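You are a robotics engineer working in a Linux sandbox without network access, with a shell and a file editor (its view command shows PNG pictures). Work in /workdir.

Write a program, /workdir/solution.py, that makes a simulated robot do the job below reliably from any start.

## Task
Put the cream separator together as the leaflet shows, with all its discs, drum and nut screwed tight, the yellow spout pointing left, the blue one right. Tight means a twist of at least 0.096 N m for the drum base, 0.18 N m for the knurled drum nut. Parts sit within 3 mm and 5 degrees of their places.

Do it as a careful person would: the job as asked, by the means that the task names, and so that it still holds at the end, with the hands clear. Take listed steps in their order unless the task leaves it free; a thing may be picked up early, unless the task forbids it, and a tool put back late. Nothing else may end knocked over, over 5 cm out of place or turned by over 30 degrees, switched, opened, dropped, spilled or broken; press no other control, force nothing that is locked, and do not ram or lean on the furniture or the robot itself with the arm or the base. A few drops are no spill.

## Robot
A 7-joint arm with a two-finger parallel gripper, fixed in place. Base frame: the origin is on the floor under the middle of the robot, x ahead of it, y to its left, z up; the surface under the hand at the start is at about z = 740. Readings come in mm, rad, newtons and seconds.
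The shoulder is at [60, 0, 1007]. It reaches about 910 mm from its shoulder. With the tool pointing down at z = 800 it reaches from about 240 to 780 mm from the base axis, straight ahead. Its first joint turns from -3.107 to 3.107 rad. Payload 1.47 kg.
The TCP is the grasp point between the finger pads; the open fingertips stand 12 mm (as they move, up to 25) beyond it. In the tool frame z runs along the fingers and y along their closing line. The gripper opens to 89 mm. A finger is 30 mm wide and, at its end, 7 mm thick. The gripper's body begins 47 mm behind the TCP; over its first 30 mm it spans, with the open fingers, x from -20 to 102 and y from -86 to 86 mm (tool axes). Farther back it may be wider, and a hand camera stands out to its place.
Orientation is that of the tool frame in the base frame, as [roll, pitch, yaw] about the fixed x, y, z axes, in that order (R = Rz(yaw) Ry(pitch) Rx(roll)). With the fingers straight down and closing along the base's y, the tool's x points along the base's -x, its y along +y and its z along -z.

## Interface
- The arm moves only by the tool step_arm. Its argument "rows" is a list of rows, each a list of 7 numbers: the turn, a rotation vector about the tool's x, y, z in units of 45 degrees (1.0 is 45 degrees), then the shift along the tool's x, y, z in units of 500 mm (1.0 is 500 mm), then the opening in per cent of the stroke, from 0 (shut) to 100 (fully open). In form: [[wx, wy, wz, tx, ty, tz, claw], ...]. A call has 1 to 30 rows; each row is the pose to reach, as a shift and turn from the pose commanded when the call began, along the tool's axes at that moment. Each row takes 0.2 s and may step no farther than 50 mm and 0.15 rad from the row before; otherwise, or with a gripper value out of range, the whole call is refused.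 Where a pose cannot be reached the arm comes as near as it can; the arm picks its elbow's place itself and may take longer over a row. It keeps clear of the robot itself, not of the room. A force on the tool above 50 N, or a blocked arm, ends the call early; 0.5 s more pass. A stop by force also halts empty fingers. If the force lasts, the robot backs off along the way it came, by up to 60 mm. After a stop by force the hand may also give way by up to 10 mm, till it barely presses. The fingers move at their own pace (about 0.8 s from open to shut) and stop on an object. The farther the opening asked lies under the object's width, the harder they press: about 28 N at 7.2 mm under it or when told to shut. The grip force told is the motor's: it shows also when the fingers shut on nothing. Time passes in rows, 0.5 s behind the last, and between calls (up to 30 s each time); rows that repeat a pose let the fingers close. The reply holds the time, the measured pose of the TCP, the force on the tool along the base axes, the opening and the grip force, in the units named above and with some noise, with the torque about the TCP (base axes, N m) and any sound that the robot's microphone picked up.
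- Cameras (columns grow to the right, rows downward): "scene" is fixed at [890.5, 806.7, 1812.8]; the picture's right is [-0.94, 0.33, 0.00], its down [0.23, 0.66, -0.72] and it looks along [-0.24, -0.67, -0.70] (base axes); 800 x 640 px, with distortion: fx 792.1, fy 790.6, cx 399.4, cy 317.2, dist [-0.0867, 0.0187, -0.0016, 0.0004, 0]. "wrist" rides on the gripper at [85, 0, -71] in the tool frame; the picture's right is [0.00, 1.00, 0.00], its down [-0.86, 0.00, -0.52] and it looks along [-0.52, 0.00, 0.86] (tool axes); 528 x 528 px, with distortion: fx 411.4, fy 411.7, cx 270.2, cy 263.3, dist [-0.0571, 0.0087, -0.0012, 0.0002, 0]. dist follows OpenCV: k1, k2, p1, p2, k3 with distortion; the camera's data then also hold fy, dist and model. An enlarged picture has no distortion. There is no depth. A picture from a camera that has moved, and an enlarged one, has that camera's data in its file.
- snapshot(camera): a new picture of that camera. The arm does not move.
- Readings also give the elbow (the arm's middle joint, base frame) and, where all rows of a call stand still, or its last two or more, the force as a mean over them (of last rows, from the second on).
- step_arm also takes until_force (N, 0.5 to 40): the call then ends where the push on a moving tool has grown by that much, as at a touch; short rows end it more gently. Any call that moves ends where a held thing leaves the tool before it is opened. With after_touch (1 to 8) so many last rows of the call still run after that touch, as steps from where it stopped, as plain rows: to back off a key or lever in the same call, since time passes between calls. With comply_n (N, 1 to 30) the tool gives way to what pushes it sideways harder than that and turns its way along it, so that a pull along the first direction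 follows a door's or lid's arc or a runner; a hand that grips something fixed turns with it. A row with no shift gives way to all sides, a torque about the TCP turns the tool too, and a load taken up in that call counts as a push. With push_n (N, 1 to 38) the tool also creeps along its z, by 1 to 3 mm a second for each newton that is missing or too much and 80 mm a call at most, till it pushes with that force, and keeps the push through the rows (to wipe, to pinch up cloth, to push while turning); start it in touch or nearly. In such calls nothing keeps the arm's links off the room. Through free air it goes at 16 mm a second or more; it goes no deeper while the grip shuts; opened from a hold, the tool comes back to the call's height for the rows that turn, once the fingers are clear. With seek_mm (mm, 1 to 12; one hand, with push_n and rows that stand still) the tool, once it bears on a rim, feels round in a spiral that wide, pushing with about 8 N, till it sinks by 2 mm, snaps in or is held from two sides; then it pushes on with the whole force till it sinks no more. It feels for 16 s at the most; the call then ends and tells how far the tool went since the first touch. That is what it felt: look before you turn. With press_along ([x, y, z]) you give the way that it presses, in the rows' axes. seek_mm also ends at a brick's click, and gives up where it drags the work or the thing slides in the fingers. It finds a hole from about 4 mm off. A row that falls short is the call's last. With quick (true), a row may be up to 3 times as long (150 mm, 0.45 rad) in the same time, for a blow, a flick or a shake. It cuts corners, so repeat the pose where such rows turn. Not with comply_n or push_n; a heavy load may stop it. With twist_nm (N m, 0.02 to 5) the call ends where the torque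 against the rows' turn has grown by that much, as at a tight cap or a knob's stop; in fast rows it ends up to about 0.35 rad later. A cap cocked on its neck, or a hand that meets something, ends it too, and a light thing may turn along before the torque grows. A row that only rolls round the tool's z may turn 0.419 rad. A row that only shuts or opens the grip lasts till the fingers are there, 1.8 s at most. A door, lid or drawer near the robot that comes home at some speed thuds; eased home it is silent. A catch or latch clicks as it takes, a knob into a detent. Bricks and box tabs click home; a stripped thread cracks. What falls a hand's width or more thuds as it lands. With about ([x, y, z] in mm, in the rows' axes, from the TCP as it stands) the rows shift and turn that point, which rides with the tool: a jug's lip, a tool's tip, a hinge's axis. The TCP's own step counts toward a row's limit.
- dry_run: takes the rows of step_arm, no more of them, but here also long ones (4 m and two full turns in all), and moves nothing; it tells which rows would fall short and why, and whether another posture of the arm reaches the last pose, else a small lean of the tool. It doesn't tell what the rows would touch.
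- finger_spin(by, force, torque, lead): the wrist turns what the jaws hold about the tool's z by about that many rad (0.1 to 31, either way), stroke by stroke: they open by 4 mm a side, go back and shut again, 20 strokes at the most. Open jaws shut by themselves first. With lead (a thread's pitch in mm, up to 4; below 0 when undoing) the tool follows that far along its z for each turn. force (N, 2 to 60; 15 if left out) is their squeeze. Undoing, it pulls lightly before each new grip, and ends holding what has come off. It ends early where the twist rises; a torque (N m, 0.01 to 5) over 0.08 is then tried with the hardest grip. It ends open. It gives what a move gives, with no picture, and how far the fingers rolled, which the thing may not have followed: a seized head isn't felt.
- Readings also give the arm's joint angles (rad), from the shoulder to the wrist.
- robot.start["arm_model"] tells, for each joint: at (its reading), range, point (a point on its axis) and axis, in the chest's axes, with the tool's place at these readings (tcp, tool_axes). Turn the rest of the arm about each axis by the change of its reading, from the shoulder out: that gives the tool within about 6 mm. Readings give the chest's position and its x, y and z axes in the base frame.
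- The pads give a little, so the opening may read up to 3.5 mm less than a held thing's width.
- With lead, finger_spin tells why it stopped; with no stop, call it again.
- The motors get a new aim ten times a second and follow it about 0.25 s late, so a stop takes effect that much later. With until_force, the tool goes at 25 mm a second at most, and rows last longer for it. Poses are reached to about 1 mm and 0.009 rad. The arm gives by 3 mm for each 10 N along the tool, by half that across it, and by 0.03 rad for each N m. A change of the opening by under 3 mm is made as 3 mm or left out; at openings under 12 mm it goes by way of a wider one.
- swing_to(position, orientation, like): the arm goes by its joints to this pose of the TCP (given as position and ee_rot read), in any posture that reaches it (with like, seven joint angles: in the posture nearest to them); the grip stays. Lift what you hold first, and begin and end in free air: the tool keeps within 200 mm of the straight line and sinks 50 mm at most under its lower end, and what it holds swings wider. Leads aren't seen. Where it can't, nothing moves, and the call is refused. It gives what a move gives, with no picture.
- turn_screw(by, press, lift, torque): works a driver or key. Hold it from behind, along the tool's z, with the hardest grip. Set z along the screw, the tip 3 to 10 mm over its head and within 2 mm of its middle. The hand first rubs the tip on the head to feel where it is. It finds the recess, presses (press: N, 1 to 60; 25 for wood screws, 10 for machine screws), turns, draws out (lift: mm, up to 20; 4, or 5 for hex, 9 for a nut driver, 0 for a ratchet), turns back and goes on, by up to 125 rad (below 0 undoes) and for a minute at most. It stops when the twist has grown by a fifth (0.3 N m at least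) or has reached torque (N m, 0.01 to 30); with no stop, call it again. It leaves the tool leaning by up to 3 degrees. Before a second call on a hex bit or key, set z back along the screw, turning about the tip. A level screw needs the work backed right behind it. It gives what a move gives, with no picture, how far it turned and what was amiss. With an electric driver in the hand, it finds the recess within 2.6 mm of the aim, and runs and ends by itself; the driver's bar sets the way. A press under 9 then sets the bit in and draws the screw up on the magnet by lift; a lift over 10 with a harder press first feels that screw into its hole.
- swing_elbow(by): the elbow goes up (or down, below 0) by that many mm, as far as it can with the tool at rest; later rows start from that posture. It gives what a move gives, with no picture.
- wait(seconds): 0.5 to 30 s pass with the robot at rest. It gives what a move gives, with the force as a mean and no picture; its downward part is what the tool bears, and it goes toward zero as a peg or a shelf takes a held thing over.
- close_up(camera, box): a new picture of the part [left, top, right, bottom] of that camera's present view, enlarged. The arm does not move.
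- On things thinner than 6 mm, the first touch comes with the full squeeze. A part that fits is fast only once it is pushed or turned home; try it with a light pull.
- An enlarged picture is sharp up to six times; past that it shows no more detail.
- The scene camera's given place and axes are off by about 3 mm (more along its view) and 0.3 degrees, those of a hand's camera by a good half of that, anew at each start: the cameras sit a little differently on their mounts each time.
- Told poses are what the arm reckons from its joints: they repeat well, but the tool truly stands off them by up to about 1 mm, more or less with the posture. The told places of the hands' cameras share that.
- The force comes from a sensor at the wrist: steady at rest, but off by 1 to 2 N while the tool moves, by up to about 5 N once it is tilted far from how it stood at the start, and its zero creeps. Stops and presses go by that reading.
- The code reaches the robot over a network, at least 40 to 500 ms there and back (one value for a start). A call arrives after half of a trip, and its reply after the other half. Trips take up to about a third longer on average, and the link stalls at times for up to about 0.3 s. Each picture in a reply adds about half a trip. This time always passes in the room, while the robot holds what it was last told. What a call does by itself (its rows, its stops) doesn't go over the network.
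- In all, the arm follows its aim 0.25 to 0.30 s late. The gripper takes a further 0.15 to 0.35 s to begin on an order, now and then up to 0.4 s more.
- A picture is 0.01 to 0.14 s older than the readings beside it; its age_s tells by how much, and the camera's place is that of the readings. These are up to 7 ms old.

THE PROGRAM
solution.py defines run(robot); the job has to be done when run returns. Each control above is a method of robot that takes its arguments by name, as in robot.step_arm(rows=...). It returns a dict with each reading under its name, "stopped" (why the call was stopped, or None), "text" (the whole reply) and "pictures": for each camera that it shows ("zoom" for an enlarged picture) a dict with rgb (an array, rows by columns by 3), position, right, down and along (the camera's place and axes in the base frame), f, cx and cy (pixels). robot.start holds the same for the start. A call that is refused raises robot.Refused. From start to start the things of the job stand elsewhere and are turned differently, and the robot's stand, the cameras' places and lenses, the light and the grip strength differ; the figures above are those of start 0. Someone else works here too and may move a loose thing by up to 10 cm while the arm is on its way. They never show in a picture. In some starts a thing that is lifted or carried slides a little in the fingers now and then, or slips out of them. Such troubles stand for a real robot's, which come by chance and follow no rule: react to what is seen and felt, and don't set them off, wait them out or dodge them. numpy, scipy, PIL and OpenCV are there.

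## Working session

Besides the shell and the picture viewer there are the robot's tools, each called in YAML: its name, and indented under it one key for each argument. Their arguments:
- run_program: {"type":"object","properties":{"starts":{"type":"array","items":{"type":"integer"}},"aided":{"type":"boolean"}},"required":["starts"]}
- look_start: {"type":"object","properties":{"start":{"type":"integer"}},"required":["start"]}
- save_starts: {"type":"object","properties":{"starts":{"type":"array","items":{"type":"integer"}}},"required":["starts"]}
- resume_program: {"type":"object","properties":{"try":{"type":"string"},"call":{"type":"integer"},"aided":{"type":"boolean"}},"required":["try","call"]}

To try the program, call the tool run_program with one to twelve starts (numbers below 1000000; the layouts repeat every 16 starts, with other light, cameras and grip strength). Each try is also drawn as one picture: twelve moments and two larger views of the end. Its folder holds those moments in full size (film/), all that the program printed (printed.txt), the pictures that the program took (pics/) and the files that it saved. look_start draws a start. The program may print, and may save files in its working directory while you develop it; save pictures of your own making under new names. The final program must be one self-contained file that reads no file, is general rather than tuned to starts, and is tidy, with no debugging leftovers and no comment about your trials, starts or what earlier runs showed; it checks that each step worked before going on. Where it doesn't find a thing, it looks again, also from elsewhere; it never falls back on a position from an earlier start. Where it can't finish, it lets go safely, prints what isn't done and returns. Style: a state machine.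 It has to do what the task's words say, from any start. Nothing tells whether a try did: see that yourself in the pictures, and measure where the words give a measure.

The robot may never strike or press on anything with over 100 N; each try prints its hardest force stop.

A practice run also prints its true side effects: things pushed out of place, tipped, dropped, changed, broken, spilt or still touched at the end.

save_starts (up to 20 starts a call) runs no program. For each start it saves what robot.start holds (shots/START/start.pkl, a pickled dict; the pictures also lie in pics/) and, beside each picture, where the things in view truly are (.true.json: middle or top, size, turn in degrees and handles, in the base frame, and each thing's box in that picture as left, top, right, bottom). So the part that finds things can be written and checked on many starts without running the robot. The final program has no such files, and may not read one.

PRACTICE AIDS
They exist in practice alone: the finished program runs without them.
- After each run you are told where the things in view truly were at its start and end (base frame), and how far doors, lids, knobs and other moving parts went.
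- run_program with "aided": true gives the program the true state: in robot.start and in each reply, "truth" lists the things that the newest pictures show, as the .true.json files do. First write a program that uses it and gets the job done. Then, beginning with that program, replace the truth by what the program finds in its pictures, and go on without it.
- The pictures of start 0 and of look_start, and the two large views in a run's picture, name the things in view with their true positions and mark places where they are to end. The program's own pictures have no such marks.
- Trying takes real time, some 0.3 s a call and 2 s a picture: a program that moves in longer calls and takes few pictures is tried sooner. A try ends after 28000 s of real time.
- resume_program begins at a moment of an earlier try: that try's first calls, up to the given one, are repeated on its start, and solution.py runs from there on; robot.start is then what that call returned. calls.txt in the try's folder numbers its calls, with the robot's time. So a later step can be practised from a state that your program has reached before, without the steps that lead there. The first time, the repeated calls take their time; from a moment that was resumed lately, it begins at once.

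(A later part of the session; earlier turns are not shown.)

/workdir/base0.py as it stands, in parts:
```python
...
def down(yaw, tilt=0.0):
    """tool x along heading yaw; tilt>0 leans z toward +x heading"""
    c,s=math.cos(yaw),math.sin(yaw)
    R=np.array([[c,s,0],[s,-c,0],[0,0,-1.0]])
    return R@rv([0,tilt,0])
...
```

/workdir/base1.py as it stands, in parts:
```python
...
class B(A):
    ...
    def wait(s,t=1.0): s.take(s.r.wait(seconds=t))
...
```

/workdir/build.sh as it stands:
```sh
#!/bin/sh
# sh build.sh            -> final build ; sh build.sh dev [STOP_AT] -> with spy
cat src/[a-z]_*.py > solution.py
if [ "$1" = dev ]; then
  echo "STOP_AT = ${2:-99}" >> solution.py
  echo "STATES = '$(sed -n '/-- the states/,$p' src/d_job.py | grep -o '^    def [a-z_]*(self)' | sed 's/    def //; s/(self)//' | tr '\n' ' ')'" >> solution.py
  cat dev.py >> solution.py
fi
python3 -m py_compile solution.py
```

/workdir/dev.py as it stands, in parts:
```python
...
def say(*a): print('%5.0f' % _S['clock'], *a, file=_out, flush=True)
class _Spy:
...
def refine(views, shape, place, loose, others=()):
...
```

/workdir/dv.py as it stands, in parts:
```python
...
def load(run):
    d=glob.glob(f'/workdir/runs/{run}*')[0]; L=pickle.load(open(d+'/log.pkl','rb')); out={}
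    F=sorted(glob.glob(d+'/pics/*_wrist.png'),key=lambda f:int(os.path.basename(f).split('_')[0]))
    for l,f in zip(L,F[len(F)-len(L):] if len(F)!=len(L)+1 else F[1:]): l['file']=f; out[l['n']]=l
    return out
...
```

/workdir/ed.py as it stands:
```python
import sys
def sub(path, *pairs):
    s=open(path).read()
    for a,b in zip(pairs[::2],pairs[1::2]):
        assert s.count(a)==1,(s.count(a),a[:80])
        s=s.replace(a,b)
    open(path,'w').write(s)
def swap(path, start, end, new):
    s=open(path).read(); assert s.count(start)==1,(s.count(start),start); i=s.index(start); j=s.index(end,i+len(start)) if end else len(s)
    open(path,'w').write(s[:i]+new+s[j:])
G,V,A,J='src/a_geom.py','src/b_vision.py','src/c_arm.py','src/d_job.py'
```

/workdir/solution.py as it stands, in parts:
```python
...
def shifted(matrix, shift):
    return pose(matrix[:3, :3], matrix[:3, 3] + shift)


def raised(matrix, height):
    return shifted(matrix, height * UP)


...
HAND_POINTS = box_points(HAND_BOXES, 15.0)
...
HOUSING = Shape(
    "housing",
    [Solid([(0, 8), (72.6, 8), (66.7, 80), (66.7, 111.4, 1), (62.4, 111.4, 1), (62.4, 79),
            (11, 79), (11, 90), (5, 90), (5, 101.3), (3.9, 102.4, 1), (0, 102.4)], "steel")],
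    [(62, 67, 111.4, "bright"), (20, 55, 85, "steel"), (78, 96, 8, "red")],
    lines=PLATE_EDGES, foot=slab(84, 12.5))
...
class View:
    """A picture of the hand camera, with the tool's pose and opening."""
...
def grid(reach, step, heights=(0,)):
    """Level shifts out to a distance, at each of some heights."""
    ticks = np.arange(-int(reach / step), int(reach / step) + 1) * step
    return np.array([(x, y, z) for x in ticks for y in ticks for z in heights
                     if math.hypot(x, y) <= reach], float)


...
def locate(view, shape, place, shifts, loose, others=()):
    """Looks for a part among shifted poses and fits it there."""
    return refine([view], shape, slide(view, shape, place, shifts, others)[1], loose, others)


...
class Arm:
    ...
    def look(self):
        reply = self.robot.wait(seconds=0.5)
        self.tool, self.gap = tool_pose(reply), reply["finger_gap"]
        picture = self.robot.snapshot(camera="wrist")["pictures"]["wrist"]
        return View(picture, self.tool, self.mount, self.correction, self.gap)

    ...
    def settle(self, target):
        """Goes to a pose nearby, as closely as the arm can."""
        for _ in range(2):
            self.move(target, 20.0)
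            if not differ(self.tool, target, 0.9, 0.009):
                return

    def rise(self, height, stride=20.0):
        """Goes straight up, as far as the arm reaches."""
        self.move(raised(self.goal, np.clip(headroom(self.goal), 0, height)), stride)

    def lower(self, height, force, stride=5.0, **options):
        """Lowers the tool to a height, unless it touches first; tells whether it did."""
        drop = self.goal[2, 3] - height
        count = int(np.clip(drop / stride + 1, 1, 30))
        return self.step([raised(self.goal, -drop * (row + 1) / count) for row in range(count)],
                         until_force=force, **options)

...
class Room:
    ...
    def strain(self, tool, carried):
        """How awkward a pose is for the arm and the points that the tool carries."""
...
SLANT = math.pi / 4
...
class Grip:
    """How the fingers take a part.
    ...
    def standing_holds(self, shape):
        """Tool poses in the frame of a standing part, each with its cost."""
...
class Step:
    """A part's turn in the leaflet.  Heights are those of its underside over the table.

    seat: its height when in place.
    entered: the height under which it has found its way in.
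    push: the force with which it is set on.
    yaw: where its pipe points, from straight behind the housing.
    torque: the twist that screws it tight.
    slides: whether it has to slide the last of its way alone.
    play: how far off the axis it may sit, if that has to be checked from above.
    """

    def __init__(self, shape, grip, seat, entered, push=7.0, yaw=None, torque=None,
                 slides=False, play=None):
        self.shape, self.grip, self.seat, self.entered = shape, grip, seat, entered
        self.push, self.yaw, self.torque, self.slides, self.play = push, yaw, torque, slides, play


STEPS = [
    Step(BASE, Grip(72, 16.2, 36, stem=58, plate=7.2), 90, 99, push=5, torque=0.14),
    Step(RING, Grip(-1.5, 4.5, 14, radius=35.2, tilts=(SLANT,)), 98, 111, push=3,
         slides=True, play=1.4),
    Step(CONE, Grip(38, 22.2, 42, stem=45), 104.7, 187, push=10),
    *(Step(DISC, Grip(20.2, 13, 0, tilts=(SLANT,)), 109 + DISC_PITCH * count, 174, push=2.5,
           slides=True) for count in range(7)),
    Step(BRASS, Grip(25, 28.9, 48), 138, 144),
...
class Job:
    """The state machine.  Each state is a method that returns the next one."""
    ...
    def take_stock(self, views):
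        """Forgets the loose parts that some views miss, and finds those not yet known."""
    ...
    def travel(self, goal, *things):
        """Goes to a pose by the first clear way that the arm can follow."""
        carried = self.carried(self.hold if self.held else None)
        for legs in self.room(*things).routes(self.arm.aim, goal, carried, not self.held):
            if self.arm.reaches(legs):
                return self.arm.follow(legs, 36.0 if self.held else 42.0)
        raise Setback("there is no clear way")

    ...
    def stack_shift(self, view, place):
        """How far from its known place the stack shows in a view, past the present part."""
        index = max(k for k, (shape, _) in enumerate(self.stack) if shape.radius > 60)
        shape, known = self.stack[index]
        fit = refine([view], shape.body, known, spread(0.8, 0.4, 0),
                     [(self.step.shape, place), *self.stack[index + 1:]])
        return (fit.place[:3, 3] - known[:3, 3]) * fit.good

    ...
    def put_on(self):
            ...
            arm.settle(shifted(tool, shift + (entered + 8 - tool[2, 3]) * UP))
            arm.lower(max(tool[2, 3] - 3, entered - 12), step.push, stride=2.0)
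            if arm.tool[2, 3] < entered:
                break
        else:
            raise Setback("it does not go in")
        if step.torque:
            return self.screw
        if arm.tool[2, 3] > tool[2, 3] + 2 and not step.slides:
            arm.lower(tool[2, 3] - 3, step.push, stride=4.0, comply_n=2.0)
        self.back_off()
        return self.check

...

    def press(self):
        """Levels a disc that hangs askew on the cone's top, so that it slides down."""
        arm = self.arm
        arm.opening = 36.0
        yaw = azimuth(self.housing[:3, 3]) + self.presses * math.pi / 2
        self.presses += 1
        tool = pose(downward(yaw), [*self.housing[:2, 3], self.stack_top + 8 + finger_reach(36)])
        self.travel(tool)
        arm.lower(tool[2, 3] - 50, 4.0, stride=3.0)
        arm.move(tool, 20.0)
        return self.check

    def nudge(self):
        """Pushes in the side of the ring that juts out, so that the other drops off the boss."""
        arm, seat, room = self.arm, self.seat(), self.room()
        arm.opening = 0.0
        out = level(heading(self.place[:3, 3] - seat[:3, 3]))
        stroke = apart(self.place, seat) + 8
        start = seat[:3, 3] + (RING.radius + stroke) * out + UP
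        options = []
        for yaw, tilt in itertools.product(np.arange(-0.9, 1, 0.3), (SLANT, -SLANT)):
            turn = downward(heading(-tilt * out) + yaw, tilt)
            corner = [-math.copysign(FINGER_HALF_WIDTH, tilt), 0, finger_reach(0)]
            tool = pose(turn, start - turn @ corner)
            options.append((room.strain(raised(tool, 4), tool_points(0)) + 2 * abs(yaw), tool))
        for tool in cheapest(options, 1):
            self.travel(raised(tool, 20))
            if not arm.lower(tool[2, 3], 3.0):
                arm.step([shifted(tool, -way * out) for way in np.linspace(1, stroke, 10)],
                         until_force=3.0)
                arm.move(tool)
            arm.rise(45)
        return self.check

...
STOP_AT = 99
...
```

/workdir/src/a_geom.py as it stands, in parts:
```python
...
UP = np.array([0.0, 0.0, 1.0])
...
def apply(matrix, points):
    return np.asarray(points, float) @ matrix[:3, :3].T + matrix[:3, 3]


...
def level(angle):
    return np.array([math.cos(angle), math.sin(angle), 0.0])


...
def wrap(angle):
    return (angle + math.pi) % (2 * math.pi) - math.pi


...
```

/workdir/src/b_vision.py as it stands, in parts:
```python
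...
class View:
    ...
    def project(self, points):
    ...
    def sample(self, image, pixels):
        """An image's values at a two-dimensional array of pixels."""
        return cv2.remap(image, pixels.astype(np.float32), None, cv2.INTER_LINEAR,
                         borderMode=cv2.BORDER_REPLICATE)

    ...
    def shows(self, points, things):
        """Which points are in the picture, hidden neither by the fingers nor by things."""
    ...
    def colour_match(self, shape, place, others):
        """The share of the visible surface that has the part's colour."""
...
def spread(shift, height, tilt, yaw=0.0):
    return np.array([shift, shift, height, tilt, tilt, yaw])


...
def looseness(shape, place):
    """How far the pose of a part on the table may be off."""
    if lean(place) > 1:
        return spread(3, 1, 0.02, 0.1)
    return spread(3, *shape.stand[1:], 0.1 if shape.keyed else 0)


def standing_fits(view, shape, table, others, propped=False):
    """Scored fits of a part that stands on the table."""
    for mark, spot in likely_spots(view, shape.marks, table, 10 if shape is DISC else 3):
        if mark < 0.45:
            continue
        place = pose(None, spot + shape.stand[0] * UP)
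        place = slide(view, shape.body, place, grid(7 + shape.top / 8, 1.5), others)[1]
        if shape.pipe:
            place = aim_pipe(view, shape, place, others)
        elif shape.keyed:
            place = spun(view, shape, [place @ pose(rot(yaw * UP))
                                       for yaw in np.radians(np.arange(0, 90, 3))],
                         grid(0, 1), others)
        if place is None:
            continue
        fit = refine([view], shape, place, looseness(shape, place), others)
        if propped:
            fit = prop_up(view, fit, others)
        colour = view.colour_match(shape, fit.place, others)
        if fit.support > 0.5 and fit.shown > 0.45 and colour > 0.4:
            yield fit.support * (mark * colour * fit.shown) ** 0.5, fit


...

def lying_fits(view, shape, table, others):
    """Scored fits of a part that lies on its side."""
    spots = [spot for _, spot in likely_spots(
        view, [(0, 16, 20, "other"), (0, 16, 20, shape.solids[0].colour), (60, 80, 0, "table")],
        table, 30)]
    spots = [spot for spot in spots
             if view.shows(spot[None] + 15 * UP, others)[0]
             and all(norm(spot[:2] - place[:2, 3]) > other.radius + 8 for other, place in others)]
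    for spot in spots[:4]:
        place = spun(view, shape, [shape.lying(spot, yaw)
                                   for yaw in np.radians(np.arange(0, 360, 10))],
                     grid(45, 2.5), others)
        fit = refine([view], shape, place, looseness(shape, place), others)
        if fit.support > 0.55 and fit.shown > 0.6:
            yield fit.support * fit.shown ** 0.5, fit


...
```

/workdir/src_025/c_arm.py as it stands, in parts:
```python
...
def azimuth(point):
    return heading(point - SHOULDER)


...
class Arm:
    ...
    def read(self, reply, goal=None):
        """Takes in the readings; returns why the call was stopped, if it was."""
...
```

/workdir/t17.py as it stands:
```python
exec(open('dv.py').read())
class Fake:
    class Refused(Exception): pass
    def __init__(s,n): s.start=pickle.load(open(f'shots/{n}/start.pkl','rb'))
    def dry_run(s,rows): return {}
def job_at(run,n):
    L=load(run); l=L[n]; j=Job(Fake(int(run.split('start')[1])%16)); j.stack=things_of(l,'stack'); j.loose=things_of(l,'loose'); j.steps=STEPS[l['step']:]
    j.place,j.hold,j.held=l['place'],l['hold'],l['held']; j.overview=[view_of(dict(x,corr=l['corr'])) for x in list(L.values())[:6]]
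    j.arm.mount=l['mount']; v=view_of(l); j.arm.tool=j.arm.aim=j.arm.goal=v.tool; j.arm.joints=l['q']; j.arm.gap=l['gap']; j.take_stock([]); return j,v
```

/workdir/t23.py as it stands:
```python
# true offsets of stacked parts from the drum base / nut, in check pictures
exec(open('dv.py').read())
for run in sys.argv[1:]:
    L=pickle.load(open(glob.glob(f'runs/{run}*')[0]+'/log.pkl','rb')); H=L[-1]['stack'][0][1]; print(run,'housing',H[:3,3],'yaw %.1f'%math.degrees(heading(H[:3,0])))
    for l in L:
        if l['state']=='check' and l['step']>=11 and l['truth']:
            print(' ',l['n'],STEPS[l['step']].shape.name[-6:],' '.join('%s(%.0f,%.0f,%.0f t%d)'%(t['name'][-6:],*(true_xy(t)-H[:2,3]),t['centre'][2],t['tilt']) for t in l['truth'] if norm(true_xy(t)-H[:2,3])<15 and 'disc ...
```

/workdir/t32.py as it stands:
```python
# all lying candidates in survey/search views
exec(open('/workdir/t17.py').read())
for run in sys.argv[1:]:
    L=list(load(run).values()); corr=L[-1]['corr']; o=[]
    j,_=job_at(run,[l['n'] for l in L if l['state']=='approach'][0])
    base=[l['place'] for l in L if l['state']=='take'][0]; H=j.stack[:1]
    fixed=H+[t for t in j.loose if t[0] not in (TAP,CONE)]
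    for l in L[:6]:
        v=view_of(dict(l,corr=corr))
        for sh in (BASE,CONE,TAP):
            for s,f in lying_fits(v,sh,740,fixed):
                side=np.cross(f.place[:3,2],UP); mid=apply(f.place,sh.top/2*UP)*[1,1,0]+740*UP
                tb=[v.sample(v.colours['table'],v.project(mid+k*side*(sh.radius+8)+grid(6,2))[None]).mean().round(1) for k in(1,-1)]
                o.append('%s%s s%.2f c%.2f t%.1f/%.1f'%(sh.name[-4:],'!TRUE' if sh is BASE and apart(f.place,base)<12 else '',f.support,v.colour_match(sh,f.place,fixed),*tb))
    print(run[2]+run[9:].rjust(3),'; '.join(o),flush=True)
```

View /workdir/v/a.png

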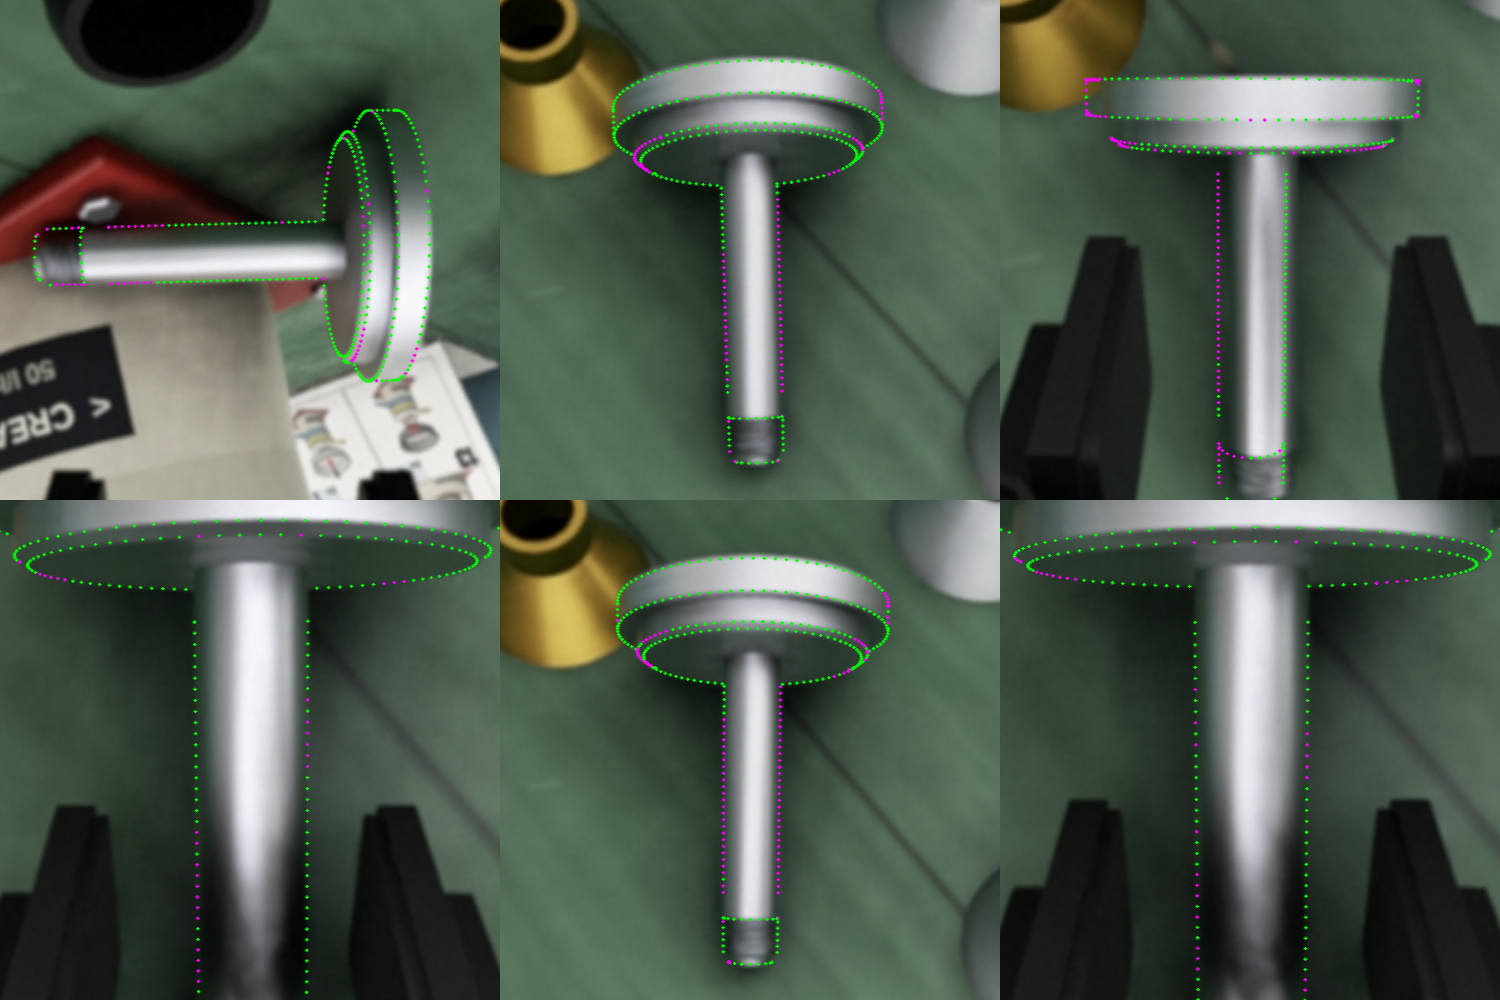

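```bash
cd /workdir && python3 - <<'EOF'
from ed import *
sub(V,'''        if fit.support > 0.55 and fit.shown > 0.6:
            yield fit.support * fit.shown ** 0.5, fit
''','''        colour = view.colour_match(shape, fit.place, others)
        if fit.support > 0.48 and fit.shown > 0.6 and colour > 0.6 and on_table(view, fit, others):
            yield fit.support * (colour * fit.shown) ** 0.5, fit
''','''def lying_fits(view, shape, table, others):''','''def on_table(view, fit, others):
    """Whether the table shows on most sides of a lying part."""
    middle = apply(fit.place, 0.4 * fit.shape.top * UP) - fit.shape.rolls[0][0] * UP
    ring = middle + 0.7 * fit.shape.top * np.array([level(angle) for angle in range(44)])
    ring = ring[view.shows(ring, others)]
    return len(ring) > 8 and view.sample(view.colours["table"], view.project(ring)[None]).mean() > 0.6


def lying_fits(view, shape, table, others):''','return spread(3, 1, 0.02, 0.1)','return spread(3, 1, 0.04, 0.1)')
EOF
(python3 t32.py 025_start20 025_start24 025_start16 025_start28 025_start29 025_start30 > v/o1.txt &) ; python3 t32.py 025_start31 024_start2 024_start3 024_start6 024_start9 024_start10 024_start8; sleep 5; cat v/o1.txt
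```

```text
5 31 base!TRUE s0.59 c0.82 t1.0/1.0; base!TRUE s0.67 c0.99 t1.0/1.0; base!TRUE s0.66 c0.98 t1.0/1.0
4  2 base s0.50 c0.76 t1.0/0.0; base!TRUE s0.70 c0.97 t1.0/1.0; base!TRUE s0.76 c0.74 t1.0/1.0; cone s0.52 c0.81 t1.0/0.3; cone s0.51 c0.82 t1.0/0.4
4  3 cone s0.48 c0.65 t1.0/1.0; base!TRUE s0.64 c0.96 t0.0/1.0; cone s0.48 c0.66 t1.0/1.0; base!TRUE s0.74 c0.99 t0.0/1.0
4  6 cone s0.50 c0.79 t1.0/1.0; base!TRUE s0.66 c0.76 t1.0/1.0; base!TRUE s0.66 c0.76 t1.0/1.0; base!TRUE s0.54 c0.96 t1.0/1.0; base!TRUE s0.66 c0.92 t1.0/1.0; cone s0.68 c0.97 t1.0/1.0
4  9 base!TRUE s0.69 c0.99 t1.0/1.0; base!TRUE s0.66 c0.97 t1.0/1.0; cone s0.51 c0.79 t1.0/1.0
4 10 base!TRUE s0.66 c0.95 t1.0/1.0; cone s0.54 c0.63 t1.0/1.0; base!TRUE s0.64 c0.82 t1.0/1.0
5 20 
5 24 
5 16 base!TRUE s0.77 c0.69 t1.0/1.0; base!TRUE s0.64 c0.92 t1.0/1.0
5 28 base!TRUE s0.73 c0.66 t1.0/1.0;  tap s0.49 c0.66 t0.0/1.0; base!TRUE s0.70 c0.91 t1.0/1.0
5 29 base!TRUE s0.75 c0.97 t1.0/1.0;  tap s0.55 c0.63 t0.0/1.0; base!TRUE s0.72 c0.93 t1.0/1.0;  tap s0.53 c0.61 t1.0/1.0
5 30 base!TRUE s0.74 c0.99 t1.0/1.0; base!TRUE s0.64 c0.97 t1.0/1.0Traceback (most recent call last):
  File "/workdir/t32.py", line 5, in <module>
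    j,_=job_at(run,[l['n'] for l in L if l['state']=='approach'][0])
                   ~~~~~~~~~~~~~~~~~~~~~~~~~~~~~~~~~~~~~~~~~~~~~^^^
IndexError: list index out of range
```

```bash
cd /workdir && cat > t34.py <<'EOF'
# postures at the looks: how wound
exec(open('/workdir/dv.py').read())
for run in sys.argv[1:]:
    L=pickle.load(open(glob.glob(f'runs/{run}*')[0]+'/log.pkl','rb'))
    A=np.array([[wrap(l['q'][0]-azimuth(apply(l['tool'],[0,0,-200]))),l['q'][2],l['q'][4],l['q'][1]] for l in L])
    print(run[2]+run[9:].rjust(3),'max|dq0| %.1f q2 %.1f q4 %.1f min q1 %.1f'%(*np.abs(A[:,:3]).max(0),A[:,3].min()),' share>0.6: %.2f >0.9: %.2f'%((abs(A[:,0])>.6).mean(),(abs(A[:,0])>.9).mean()),'swings',open(glob.glob(f'runs/{run}*')[0]+'/out.txt').read().count('swing '))
EOF
python3 t34.py $(ls runs | grep "^02[45]"); grep -c "dry row" runs/025*/out.txt; sed -n '/CHOOSE rubber/,/CHOOSE disc cone/p' runs/025_start16/out.txt | cut -c1-150
```

```text
4 10 max|dq0| 1.9 q2 1.9 q4 1.3 min q1 -1.1  share>0.6: 0.20 >0.9: 0.10 swings 1
4 11 max|dq0| 0.9 q2 0.9 q4 1.4 min q1 -0.7  share>0.6: 0.07 >0.9: 0.01 swings 1
4  2 max|dq0| 1.9 q2 1.9 q4 1.5 min q1 -0.9  share>0.6: 0.13 >0.9: 0.06 swings 1
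4  3 max|dq0| 2.1 q2 2.1 q4 1.5 min q1 -1.0  share>0.6: 0.13 >0.9: 0.08 swings 1
4  6 max|dq0| 2.0 q2 1.9 q4 1.5 min q1 -0.9  share>0.6: 0.24 >0.9: 0.14 swings 1
4  7 max|dq0| 2.4 q2 1.9 q4 1.4 min q1 -1.1  share>0.6: 0.15 >0.9: 0.11 swings 2
4  8 max|dq0| 2.2 q2 1.6 q4 1.6 min q1 -1.4  share>0.6: 0.76 >0.9: 0.62 swings 1
4  9 max|dq0| 2.1 q2 1.6 q4 1.5 min q1 -1.1  share>0.6: 0.17 >0.9: 0.05 swings 1
5 16 max|dq0| 2.0 q2 2.0 q4 1.6 min q1 -1.3  share>0.6: 0.30 >0.9: 0.07 swings 2
5 17 max|dq0| 0.9 q2 0.7 q4 1.4 min q1 -1.2  share>0.6: 0.02 >0.9: 0.00 swings 1
5 20 max|dq0| 2.6 q2 2.1 q4 2.1 min q1 -1.7  share>0.6: 0.45 >0.9: 0.36 swings 2
5 21 max|dq0| 2.1 q2 2.1 q4 1.5 min q1 -1.1  share>0.6: 0.35 >0.9: 0.15 swings 2
5 24 max|dq0| 2.5 q2 2.1 q4 3.1 min q1 -1.1  share>0.6: 0.15 >0.9: 0.08 swings 3
5 28 max|dq0| 1.4 q2 1.6 q4 1.4 min q1 -0.7  share>0.6: 0.17 >0.9: 0.07 swings 1
5 29 max|dq0| 2.1 q2 1.9 q4 1.4 min q1 -1.2  share>0.6: 0.12 >0.9: 0.04 swings 2
5 30 max|dq0| 2.3 q2 1.7 q4 1.8 min q1 -1.7  share>0.6: 0.48 >0.9: 0.43 swings 1
5 31 max|dq0| 2.2 q2 2.2 q4 1.4 min q1 -1.3  share>0.6: 0.19 >0.9: 0.10 swings 1
runs/025_start16/out.txt:3
runs/025_start17/out.txt:0
runs/025_start20/out.txt:6
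runs/025_start21/out.txt:0
runs/025_start24/out.txt:0
runs/025_start28/out.txt:0
runs/025_start29/out.txt:0
runs/025_start30/out.txt:10
runs/025_start31/out.txt:0
  298 CHOOSE rubber ring #123 q [-0.4  0.5 -0.4  1.2  0.2  1.8 -0.1]
  298 APPROACH rubber ring #123 q 
  298    plan r 270 swivel 0.78 tilt 0.73
  307    fit #128 ring s0.89 v1.00 d[-0.4 -0.8 -0. ] lean 0.3 rot 3.9 true [-0.5  0.5 -0.7] tilt 0
  307    fit #128 ring s0.89 v1.00 d[-0.4 -0.8  0. ] lean 0.3 rot 3.9 true [-0.5  0.5 -0.7] tilt 0
  307 TAKE rubber ring #128 q 
  307    dry row 5, 6 (row 5: the arm would meet the robot's body; short by 25.0 mm and 0.017 rad; another posture of the a
  307    dry row 6, 7, 8 (row 6: the arm would meet the robot's body; short by 24.0 mm and 0.017 rad; another posture of th
  307    dry row 14, 15, 16, 17 (row 14: the arm would meet the robot's body; short by 12.0 mm and 0.052 rad; another postu
  307 !! Setback there is no clear way
  307 RECOVER rubber ring #131 q [-1.5 -0.4 -0.4  3.   0.8  0.8 -2.3]
  310    grip (14,) 13.9
  312 SEARCH rubber ring #133 q 
  318    stock 18 of 18
  318 CHOOSE rubber ring #137 q [-1.8 -1.3  0.4  2.7  0.8  1.1 -0.6]
  318 APPROACH rubber ring #137 q 
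  318    plan r 329 swivel 1.17 tilt 0.77
  326    fit #142 ring s0.68 v1.00 d[-0.8  0.6 -2.5] lean 3.2 rot 4.3 true [-0.4  0.5 -2.2] tilt 0
  326    fit #142 ring s0.89 v1.00 d[-1.1  0.6 -4. ] lean 0.3 rot 1.1 true [-0.2  0.5 -0.7] tilt 0
  326 TAKE rubber ring #142 q 
  331    fit #146 ring s0.92 v0.69 d[ 1.2 -0.5 -0.3] lean 0.6 rot 0.4 true [-1.4  1.  -0.4] tilt 0
  331    fit #146 ring s0.89 v0.69 d[ 1.2 -0.5 -0.3] lean 0.6 rot 0.6 true [-1.4  1.  -0.4] tilt 0
  334    lower free z 11.3 F [-0.5 -0.1  3.3]
  336    fit #150 ring s0.87 v0.69 d[-0.1  0.2 -0.3] lean 0.2 rot 0.4 true [-1.4  0.8 -0.1] tilt 0
  336    fit #150 ring s0.87 v0.69 d[-0.1  0.2 -0.3] lean 0.2 rot 0.4 true [-1.4  0.8 -0.1] tilt 0
  338    grip (0.0,) 4.3
  340 WEIGH_UP rubber ring #152 q 
  342    fit #154 ring s0.38 v0.54 d[-1.8  0.4 -0.7] lean 1.3 rot 0.6 true [-2.6 -0.5  1. ] tilt 1
  342    fit #154 ring s0.89 v0.51 d[-2.7  0.1  0.4] lean 1.4 rot 1.0 true [-1.7 -0.1 -0.1] tilt 1
  342 PUT_ON rubber ring #154 q 
  348    fit #158 ring s0.89 v0.51 d[-0.   0.  -0.1] lean 0.1 rot 0.2 true [-1.7 -0.2 -0.7] tilt 0
  348    fit #158 housing s0.96 v0.40 d[0.7 0.5 0.4] lean 0.0 rot 0.0 
  348    stack shift [0.7 0.5 0.4]
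  354    lower free z 119.5 F [ 0.1 -0.6  0. ]
  358    lower TOUCH z 105.3 F [ 0.1 -0.9  0.7]
  360    grip (14,) 13.7
  362 CHECK rubber ring #164 q 
  368    fit #168 housing s0.95 v0.92 d[  0.4   0.  -98. ] lean 0.0 rot 0.0 
  368    stack shift [ 0.4  0.  -0. ]
  368    fit #168 ring s0.90 v0.67 d[ 0.5 -0.4  0. ] lean 0.1 rot 0.1 true [-0.6 -0.3 -0.1] tilt 0
  368    fit #168 ring s0.91 v0.82 d[ 0.3 -0.6  1.7] lean 6.3 rot 6.3 true [-0.2 -0.1 -1.7] tilt 0
  368 CHOOSE disc cone #168 q [-1.3 -0.5  0.6  2.6  0.5  0.7 -0.4]
```

```bash
cd /workdir && for r in runs/02[345]*; do echo -n "${r#runs/} "; sed -n '/CHECK rubber/,/CHOOSE/p' $r/out.txt | grep "fit\|shift" | head -4 | sed 's/ *[0-9]* *fit #[0-9]* //; s/ *[0-9]* *stack shift/S/; s/housing s\(....\).*/H\1/; s/ rot .* true/ T/; s/ v0...//' | tr '\n' ' ' | sed 's/  */ /g'; echo; done; grep -n "^18[0-9]\|^ *18[0-9]" runs/025_start30/calls.txt | cut -c1-120
```

```text
023_start0 H0.93 S [0.2 0.1 0.1] ring s0.92 d[0. 0.6 0.3] lean 0.1 T [-1. -0.2 -0.6] tilt 0 ring s0.91 d[0. 1. 1.5] lean 3.4 T [-0.9 -0.7 -1.8] tilt 0 
023_start1 H0.92 S [ 0.2 0.2 -0.1] ring s0.91 d[ 0.3 0. -0. ] lean 0.1 T [0.4 0.8 0.5] tilt 0 ring s0.92 d[0.2 0. 0.3] lean 5.0 T [0.7 0.9 0.2] tilt 0 
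023_start3 
023_start4 H0.91 S [ 0.3 -0.1 -0.2] ring s0.96 d[ 0.4 -0. 0.4] lean 0.1 T [-0.4 -0.4 0.1] tilt 0 ring s0.95 d[0.3 0.1 1.1] lean 4.3 T [-0.1 -0.5 -0.7] tilt 0 
024_start10 H0.92 S [ 0.2 -0.1 -0.2] ring s0.83 d[ 0.5 -0.4 -0.3] lean 0.0 T [-0.4 -0.3 0.5] tilt 0 ring s0.81 d[ 0.4 -0.5 0.5] lean 5.8 T [-0.1 -0.1 -0.3] tilt 0 
024_start11 H0.90 S [ 0.2 -0. -0.3] ring s0.98 d[ 0.3 -0.3 -0.2] lean 0.1 T [-0.1 -0.3 0.5] tilt 0 ring s0.97 d[ 0.2 -0.1 0.7] lean 7.3 T [ 0.1 -0.8 -0.4] tilt 0 
024_start2 H0.91 S [ 0.3 0.5 -0.1] ring s0.87 d[0.6 0.4 0.3] lean 0.1 T [-1. 0.1 -0.5] tilt 0 ring s0.86 d[0.4 0.5 1.2] lean 5.9 T [-0.7 -0.1 -1.5] tilt 0 
024_start3 H0.87 S [ 0.4 0. -0.1] ring s0.89 d[0.9 0.4 0. ] lean 0.1 T [ 0.3 -0.9 -0.3] tilt 0 ring s0.88 d[0.7 0.6 1.9] lean 8.3 T [ 0.7 -1.2 -2.2] tilt 0 
024_start6 H0.92 S [ 0.3 0.1 -0.1] ring s0.85 d[ 0.9 0.1 -0. ] lean 0.1 T [ 0.1 -0.5 0.1] tilt 0 ring s0.78 d[0.6 0.1 0.6] lean 5.6 T [ 0.5 -0.5 -0.5] tilt 0 
024_start7 H0.95 S [-0.1 0.2 0. ] ring s0.88 d[ 0.3 -0.2 0.3] lean 0.1 T [ 0.7 -0.5 -0.3] tilt 0 ring s0.83 d[ 0.2 -0.1 0.9] lean 5.3 T [ 1. -0.6 -0.8] tilt 0 
024_start8 
024_start9 H0.91 S [ 0.5 0.5 -0.1] ring s0.84 d[0.4 0.4 0.1] lean 0.0 T [-1.2 0.8 -0.2] tilt 0 ring s0.86 d[0.3 0.5 1.2] lean 6.6 T [-1. 0.4 -1.4] tilt 0 
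025_start16 H0.95 S [ 0.4 0. -0. ] ring s0.90 d[ 0.5 -0.4 0. ] lean 0.1 T [-0.6 -0.3 -0.1] tilt 0 ring s0.91 d[ 0.3 -0.6 1.7] lean 6.3 T [-0.2 -0.1 -1.7] tilt 0 
025_start17 H0.90 S [-0.2 0.2 0.1] ring s0.97 d[-0.4 0.1 0.4] lean 0.1 T [ 0.2 -2.1 -0.6] tilt 0 ring s0.96 d[-0.2 0.1 1.4] lean 6.1 T [-0.2 -2.1 -1.5] tilt 0 
025_start20 H0.93 S [-0. -0.3 -0.4] ring s0.75 d[-0.1 0. 0.5] lean 0.0 T [ 0.4 -0. 2.8] tilt 4 ring s0.76 d[-0.3 0.4 2.1] lean 5.6 T [ 0.8 -0.4 1.2] tilt 4 
025_start21 H0.90 S [ 0.2 -0.1 0.2] ring s0.96 d[ 0.2 -0.3 0.6] lean 0.1 T [-0.7 0.1 -0.9] tilt 0 ring s0.95 d[ 0.2 -0.2 1.7] lean 6.1 T [-0.5 -0.2 -2. ] tilt 0 
025_start24 H0.92 S [-1.4 -0.5 -0.2] ring s0.84 d[-1. -0.4 -0.7] lean 0.0 T [0.7 0.3 0.8] tilt 0 ring s0.82 d[-0.7 -0.2 -0.5] lean 8.7 T [ 0.1 -0. 0.7] tilt 0 
025_start28 H0.94 S [-0.3 0.6 -0.2] ring s0.97 d[-0.7 0.5 0. ] lean 0.1 T [-0.3 0. 0.3] tilt 0 ring s0.96 d[-0.4 0.4 0.9] lean 7.3 T [-0.9 0.2 -0.6] tilt 0 
025_start29 H0.94 S [ 0.5 0.3 -0.4] ring s0.93 d[ 0.6 0.3 -0.2] lean 0.1 T [-0.5 0.2 0.8] tilt 0 ring s0.91 d[0.5 0.2 0.6] lean 5.2 T [-0.2 0.2 -0.1] tilt 0 
025_start30 H0.91 S [-0.2 1.8 -0.3] ring s0.74 d[0.6 0.7 0.2] lean 0.1 T [ 0.3 -0.5 3. ] tilt 5 ring s0.78 d[1. 0.7 2.4] lean 6.4 T [-0.3 -0.5 0.8] tilt 5 
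025_start31 H0.94 S [ 0.1 -0. -0.1] ring s0.91 d[ 0.2 -0.2 -0.3] lean 0.1 T [-0.6 -0.1 0.2] tilt 0 ring s0.87 d[ 0.1 -0. 0.1] lean 5.8 T [-0.4 -0.4 -0.1] tilt 0 
180:180 405.9 s snapshot
181:181 407.4 s step_arm
182:182 411.6 s step_arm
183:183 412.9 s step_arm
184:184 415.6 s step_arm
185:185 417.5 s step_arm
186:186 419.6 s step_arm
187:187 420.1 s dry_run
188:188 425.8 s step_arm
189:189 427.1 s wait
```

save_starts:
  starts: [30,20,24]

```text
shots/30: start.pkl, pics/000_scene.true.json, pics/000_wrist.true.json
shots/20: start.pkl, pics/000_scene.true.json, pics/000_wrist.true.json
shots/24: start.pkl, pics/000_scene.true.json, pics/000_wrist.true.json
```

```bash
cd /workdir && python3 t23.py 025_start20 025_start17 | cut -c1-150; python3 - <<'EOF'
exec(open('/workdir/dv.py').read())
L=load('025_start20'); last=None
for n,l in L.items():
    r=[(t['centre'],t['tilt']) for t in l['truth'] if t['name']=='rubber ring']
    if r and r!=last: print(n,l['step'],l['state'],r); last=r
EOF
sed -n '/PUT_ON rubber/,/CHECK/p;/PUT_ON drum cover/,/CHECK/p' runs/025_start20/out.txt
```

```text
025_start20 housing [546.75  90.01 739.66] yaw -0.1
  482  cover r ring(1,-0,840 t0)  cover(1,-0,880 t0)
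  572 um nut r ring(1,-0,840 t0)  cover(1,-0,880 t0)
  603  spout r ring(1,-0,840 t0)  cover(1,-0,880 t0)  spout(1,-0,869 t0)
  634  spout r ring(1,-0,840 t0)  cover(1,-0,880 t0)  spout(1,-0,869 t0)  spout(1,-0,907 t0)
  666 hamber r ring(1,-0,840 t0)  cover(1,-0,880 t0)  spout(1,-0,869 t0)  spout(1,-0,907 t0) hamber(1,-0,948 t0)
  698 float r ring(1,-0,840 t0)  cover(1,-0,880 t0)  spout(1,-0,869 t0)  spout(1,-0,907 t0) hamber(1,-0,948 t0) float(1,-0,953 t0)
  729 bowl r ring(1,-0,840 t0)  cover(1,-0,880 t0)  spout(1,-0,869 t0)  spout(1,-0,907 t0) hamber(1,1,948 t0) float(2,-0,953 t0) r bowl(1,1,1019 t0)
025_start17 housing [ 598.2  -108.97  740.18] yaw 0.0
  516  cover r ring(-0,-2,840 t0)  cover(-0,-1,880 t0)
  554 um nut r ring(-0,-1,840 t0)  cover(-0,-1,880 t0)
  585  spout r ring(-0,-1,840 t0)  cover(-0,-1,880 t0)  spout(1,-2,869 t0)
  617  spout r ring(-0,-1,840 t0)  cover(-0,-1,880 t0)  spout(1,-2,869 t0)  spout(1,-2,907 t0)
  651 hamber r ring(-0,-1,840 t0)  cover(-0,-1,880 t0)  spout(1,-2,869 t0)  spout(1,-2,907 t0) hamber(1,-2,948 t0)
  683 float r ring(-0,-1,840 t0)  cover(-0,-1,880 t0)  spout(1,-2,869 t0)  spout(1,-2,907 t0) hamber(1,-2,948 t0) float(2,-2,953 t0)
  715 bowl r ring(-0,-1,840 t0)  cover(-0,-1,880 t0)  spout(-0,-2,869 t0)  spout(1,-2,907 t0) hamber(-0,-3,948 t0) float(-0,-3,953 t0) r bowl(-1,-3,10
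  749 lk tap r ring(-0,-1,840 t0)  cover(-0,-1,880 t0)  spout(-0,-2,869 t0)  spout(1,-2,907 t0) hamber(-0,-3,948 t0) float(-0,-3,953 t0) r bowl(-1,-3,
5 0 survey [([398.0, -85.0, 748.0], 10)]
113 1 weigh_up [([398.0, -85.0, 779.0], 11)]
117 1 put_on [([547.0, 90.0, 943.0], 2)]
128 1 check [([547.0, 90.0, 843.0], 4)]
242 4 check [([548.0, 90.0, 840.0], 0)]
  287 PUT_ON rubber ring #113 q 
  294    fit #117 ring s0.79 v0.53 d[ 0.1 -0.1 -0.1] lean 0.5 rot 0.4 true [ 0.5 -0.6 -0.4] tilt 2
  294    fit #117 housing s0.95 v0.42 d[-0.3  0.8  0.2] lean 0.0 rot 0.0 
  294    stack shift [-0.3  0.8  0.2]
  302    lower free z 119.2 F [ 0.  -0.4  0.1]
  307    lower TOUCH z 104.0 F [-0.1 -0.3  0.9]
  309    grip (14,) 14.0
  311 CHECK rubber ring #124 q 
  928 PUT_ON drum cover #468 q 
  935    fit #472 cover s0.87 v0.76 d[0. 0. 0.] lean 0.2 rot 0.0 true [ 1.3 -1.   0.9] tilt 1
  935    fit #472 housing s0.93 v0.61 d[-0.1  0.5  0.3] lean 0.0 rot 0.0 
  935    stack shift [-0.1  0.5  0.3]
  941    lower free z 124.3 F [ 0.3  0.4 -0.5]
  946    lower free z 103.3 F [ 1.   0.4 -0.1]
  948    grip (60,) 59.9
  950 CHECK drum cover #478 q 
```

```bash
cd /workdir && python3 - <<'EOF'
from ed import *
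sub(J,'''    play: how far off the axis it may sit, if that has to be checked from above.
    """

    def __init__(self, shape, grip, seat, entered, push=7.0, yaw=None, torque=None,
                 slides=False, play=None):
        self.shape, self.grip, self.seat, self.entered = shape, grip, seat, entered
        self.push, self.yaw, self.torque, self.slides, self.play = push, yaw, torque, slides, play
''','''    play: how far off the axis it may sit, if that has to be checked from above.
    """

    def __init__(self, shape, grip, seat, entered, push=7.0, yaw=None, torque=None,
                 press=None, play=None):
        self.shape, self.grip, self.seat, self.entered = shape, grip, seat, entered
        self.push, self.yaw, self.torque, self.press, self.play = push, yaw, torque, press, play
''','''    slides: whether it has to slide the last of its way alone.
''','''    press: for a part that slides the last of its way alone, how the open fingers press it.
''','''         slides=True, play=1.4),''','''         press=Grip(4, 68, 68, tilts=(SLANT,)), play=1.4),''',
'''           slides=True) for count in range(7)),''','''           press=Grip(21, 36, 36, tilts=(0,))) for count in range(7)),''',
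'and not step.slides:','and not step.press:')
swap(J,'    def press(self):','    def nudge(','''    def press(self):
        """Presses a part that may hang askew from two sides in turn, so that it goes down."""
        arm, step, seat, room = self.arm, self.step, self.seat(), self.room()
        arm.opening, self.presses = step.press.opening, self.presses + 1
        above = self.stack_top + 8 - seat[2, 3] - step.press.height
        tools = [seat @ hold for _, hold in step.press.standing_holds(step.shape)]
        tools.sort(key=lambda tool: room.strain(tool, HAND_POINTS))
        for tool in (tools[0], next(tool for tool in tools
                                    if abs(tool[:3, 1] @ tools[0][:3, 1]) < 0.3)):
            self.travel(raised(tool, above))
            shift = self.stack_shift(arm.look(), seat) * [1, 1, 0]
            arm.settle(shifted(tool, shift + above * UP))
            if not arm.lower(tool[2, 3] + 9, 4.0):
                arm.lower(tool[2, 3] - 3, step.push + 3, stride=1.5)
            arm.rise(above)
        return self.check

''')
sub(J,'''        fit = refine([view], shape.body, known, spread(0.8, 0.4, 0),
                     [(self.step.shape, place), *self.stack[index + 1:]])
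''','''        fit = locate(view, shape.body, known, grid(3, 0.5), spread(0.8, 0.4, 0),
                     [(self.step.shape, place), *self.stack[index + 1:]])
''')
EOF
cat >> dev.py <<'EOF'
if 'RESUME' in globals():
    def run(robot):
        r, n, state, until = RESUME; spy = _Spy(robot); now = robot.start
        spy.start = pickle.load(open('/workdir/shots/%s/start.pkl' % r.split('start')[1], 'rb'))
        j = _S['job'] = Job(spy); spy.start = now; _S['n'] = n
        L = pickle.load(open('/workdir/runs/%s/log.pkl' % r, 'rb')); l = min((x for x in L if x['n'] >= n), key=lambda x: x['n'])
        SH = {s.shape.name: s.shape for s in STEPS}; SH['housing'] = HOUSING
        j.stack = [(SH[a], p) for a, p in l['stack']]; j.loose = [(SH[a], p) for a, p in l['loose']]; j.steps = STEPS[l['step']:]
        j.place, j.hold, j.held = l['place'], l['hold'], l['held']; j.arm.correction = l['corr']
        from PIL import Image; import glob, os
        F = sorted(glob.glob('/workdir/runs/%s/pics/*_wrist.png' % r), key=lambda f: int(os.path.basename(f).split('_')[0])); F = F[len(F) - len(L):]
        j.overview = [View(dict(x['pic'], rgb=np.array(Image.open(f).convert('RGB'))), x['tool'], x['mount'], l['corr'], x['gap']) for x, f in zip(L[:6], F)]
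        j.take_stock([]); j.arm.read(spy.wait(seconds=0.5)); j.arm.opening = 0.0 if j.held else j.arm.gap
        global STOP_AT; STOP_AT = until
        j.survey = getattr(j, state); j.run(); say('END')
EOF
cat > resume.sh <<'EOF'
#!/bin/sh
# sh resume.sh RUN CALL STATE STOP_AT
sh build.sh dev; sed -i "s/^STOP_AT = .*/STOP_AT = 99; RESUME = ('$1', $2, '$3', $4)/" solution.py
EOF
sh resume.sh 025_start30 186 press 2; grep -n "RESUME =" solution.py
```

```text
1874:STOP_AT = 99; RESUME = ('025_start30', 186, 'press', 2)
```

resume_program:
  try: "025_start30"
  call: 186
  aided: true

```text
start 30: the program ran to its end; ended at 471 s after 22 calls; force stops 0; side effects: none; picture: runs/027_start30/film.png
truly, at the start (base frame, mm): rubber ring middle [358.0, -213.0, 751.0], turned -87.0 degrees; disc cone middle [375.0, -315.0, 773.0], turned -43.0 degrees; separator disc middle [349.0, 122.0, 752.0], turned -62.0 degrees; separator disc middle [346.0, 265.0, 752.0], turned 71.0 degrees; separator disc middle [332.0, 401.0, 752.0], turned 79.0 degrees; separator disc middle [563.0, 87.0, 752.0], turned -123.0 degrees; separator disc middle [452.0, 307.0, 752.0], turned -80.0 degrees; separator disc middle [518.0, 450.0, 752.0], turned -116.0 degrees; separator disc middle [459.0, 143.0, 752.0], turned -175.0 degrees; brass disc middle [554.0, 320.0, 758.0], turned -66.0 degrees; drum cover middle [414.0, -114.0, 778.0], turned -89.0 degrees; milk spout middle [537.0, -345.0, 764.0], turned -90.0 degrees; cream spout middle [717.0, -249.0, 760.0], turned 100.0 degrees; float chamber middle [346.0, -536.0, 767.0], turned -135.0 degrees; float middle [495.0, -526.0, 754.0], turned 128.0 degrees; separator bowl middle [845.0, 190.0, 791.0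], turned -108.0 degrees
truly, at the end (base frame, mm): rubber ring middle [548.0, -61.0, 840.0], turned -61.0 degrees; disc cone middle [375.0, -315.0, 773.0], turned -43.0 degrees; separator disc middle [349.0, 122.0, 752.0], turned -62.0 degrees; separator disc middle [346.0, 265.0, 752.0], turned 71.0 degrees; separator disc middle [563.0, 87.0, 752.0], turned -123.0 degrees; separator disc middle [452.0, 307.0, 752.0], turned -80.0 degrees; separator disc middle [459.0, 143.0, 752.0], turned -175.0 degrees; brass disc middle [554.0, 320.0, 758.0], turned -66.0 degrees; drum cover middle [414.0, -114.0, 778.0], turned -89.0 degrees; milk spout middle [537.0, -345.0, 764.0], turned -90.0 degrees; cream spout middle [717.0, -249.0, 760.0], turned 100.0 degrees; float chamber middle [346.0, -536.0, 767.0], turned -135.0 degrees; float middle [495.0, -526.0, 754.0], turned 128.0 degrees; separator bowl middle [845.0, 190.0, 791.0], turned -108.0 degrees; milk tap middle [598.0, -505.0, 805.0], turned -90.0 degrees; drum base middle [548.0, -60.0, 881.0], turned 115.0 degrees
```

```bash
cd /workdir && cut -c1-150 runs/027_start30/out.txt; cat runs/027_start30/res.txt; ls runs | tail -3
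```

```text
    0    stock 16 of 18
  421 PRESS rubber ring #187 q 
  434    fit #192 housing s0.90 v0.54 d[-0.3  0.2  0.1] lean 0.0 rot 0.0 
  434    stack shift [1.2 2.7 0.1]
  440    lower free z 107.5 F [ 0.6 -1.3 -1.1]
  442    lower TOUCH z 103.3 F [ 0.6 -1.2 -0.9]
  453    fit #200 housing s0.91 v0.50 d[ 0.3  0.2 -0.3] lean 0.0 rot 0.0 
  453    stack shift [ 0.3  1.2 -0.3]
  460    lower free z 108.1 F [ 0.6 -0.9 -0.3]
  462    lower free z 97.4 F [ 0.4 -0.6  3. ]
  465 CHECK rubber ring #204 q 
  470    fit #208 housing s0.91 v0.92 d[ -0.    1.7 -98.4] lean 0.0 rot 0.0 
  470    stack shift [-0.   1.7 -0.4]
  470    fit #208 ring s0.93 v0.71 d[0.  1.3 0.3] lean 0.0 rot 0.0 true [-0.1 -1.2 -0.1] tilt 0
  470    fit #208 ring s0.94 v0.78 d[-0.1  1.1  1.9] lean 5.8 rot 5.8 true [ 0.2 -0.9 -1.8] tilt 0
  470 END
189 28 [] [-0.59, -0.16, -0.06] [-4.0, -3.0, 1.0]
190 16 [] [-0.04, 0.39, -0.11] [-6.0, 2.0, -1.0]
193 2 [] [-0.57, -0.39, 0.09] [-7.0, 1.0, -3.0]
194 18 ['until_force'] [0.33, 0.21, -0.71] [4.0, -4.0, -2.0]
195 9 ['until_force'] [0.73, 0.11, 7.29] [7.0, -1.0, -2.0]
196 8 [] [0.3, 0.7, 0.2] [-10.0, 6.0, 0.0]
198 29 [] [-0.52, -0.2, -0.21] [-3.0, 1.0, 1.0]
201 2 [] [0.12, 0.82, -0.21] [-2.0, -0.0, 3.0]
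202 18 ['until_force'] [-0.28, -0.18, -0.11] [-2.0, -0.0, 3.0]
203 9 ['until_force'] [0.02, -0.18, 1.29] [-2.0, -3.0, 3.0]
204 8 [] [-0.58, 0.32, -0.81] [-2.0, -0.0, 3.0]
206 12 [] [-0.34, 0.26, -0.27] [-1.0, -5.0, -2.0]
025_start30
025_start31
027_start30
```

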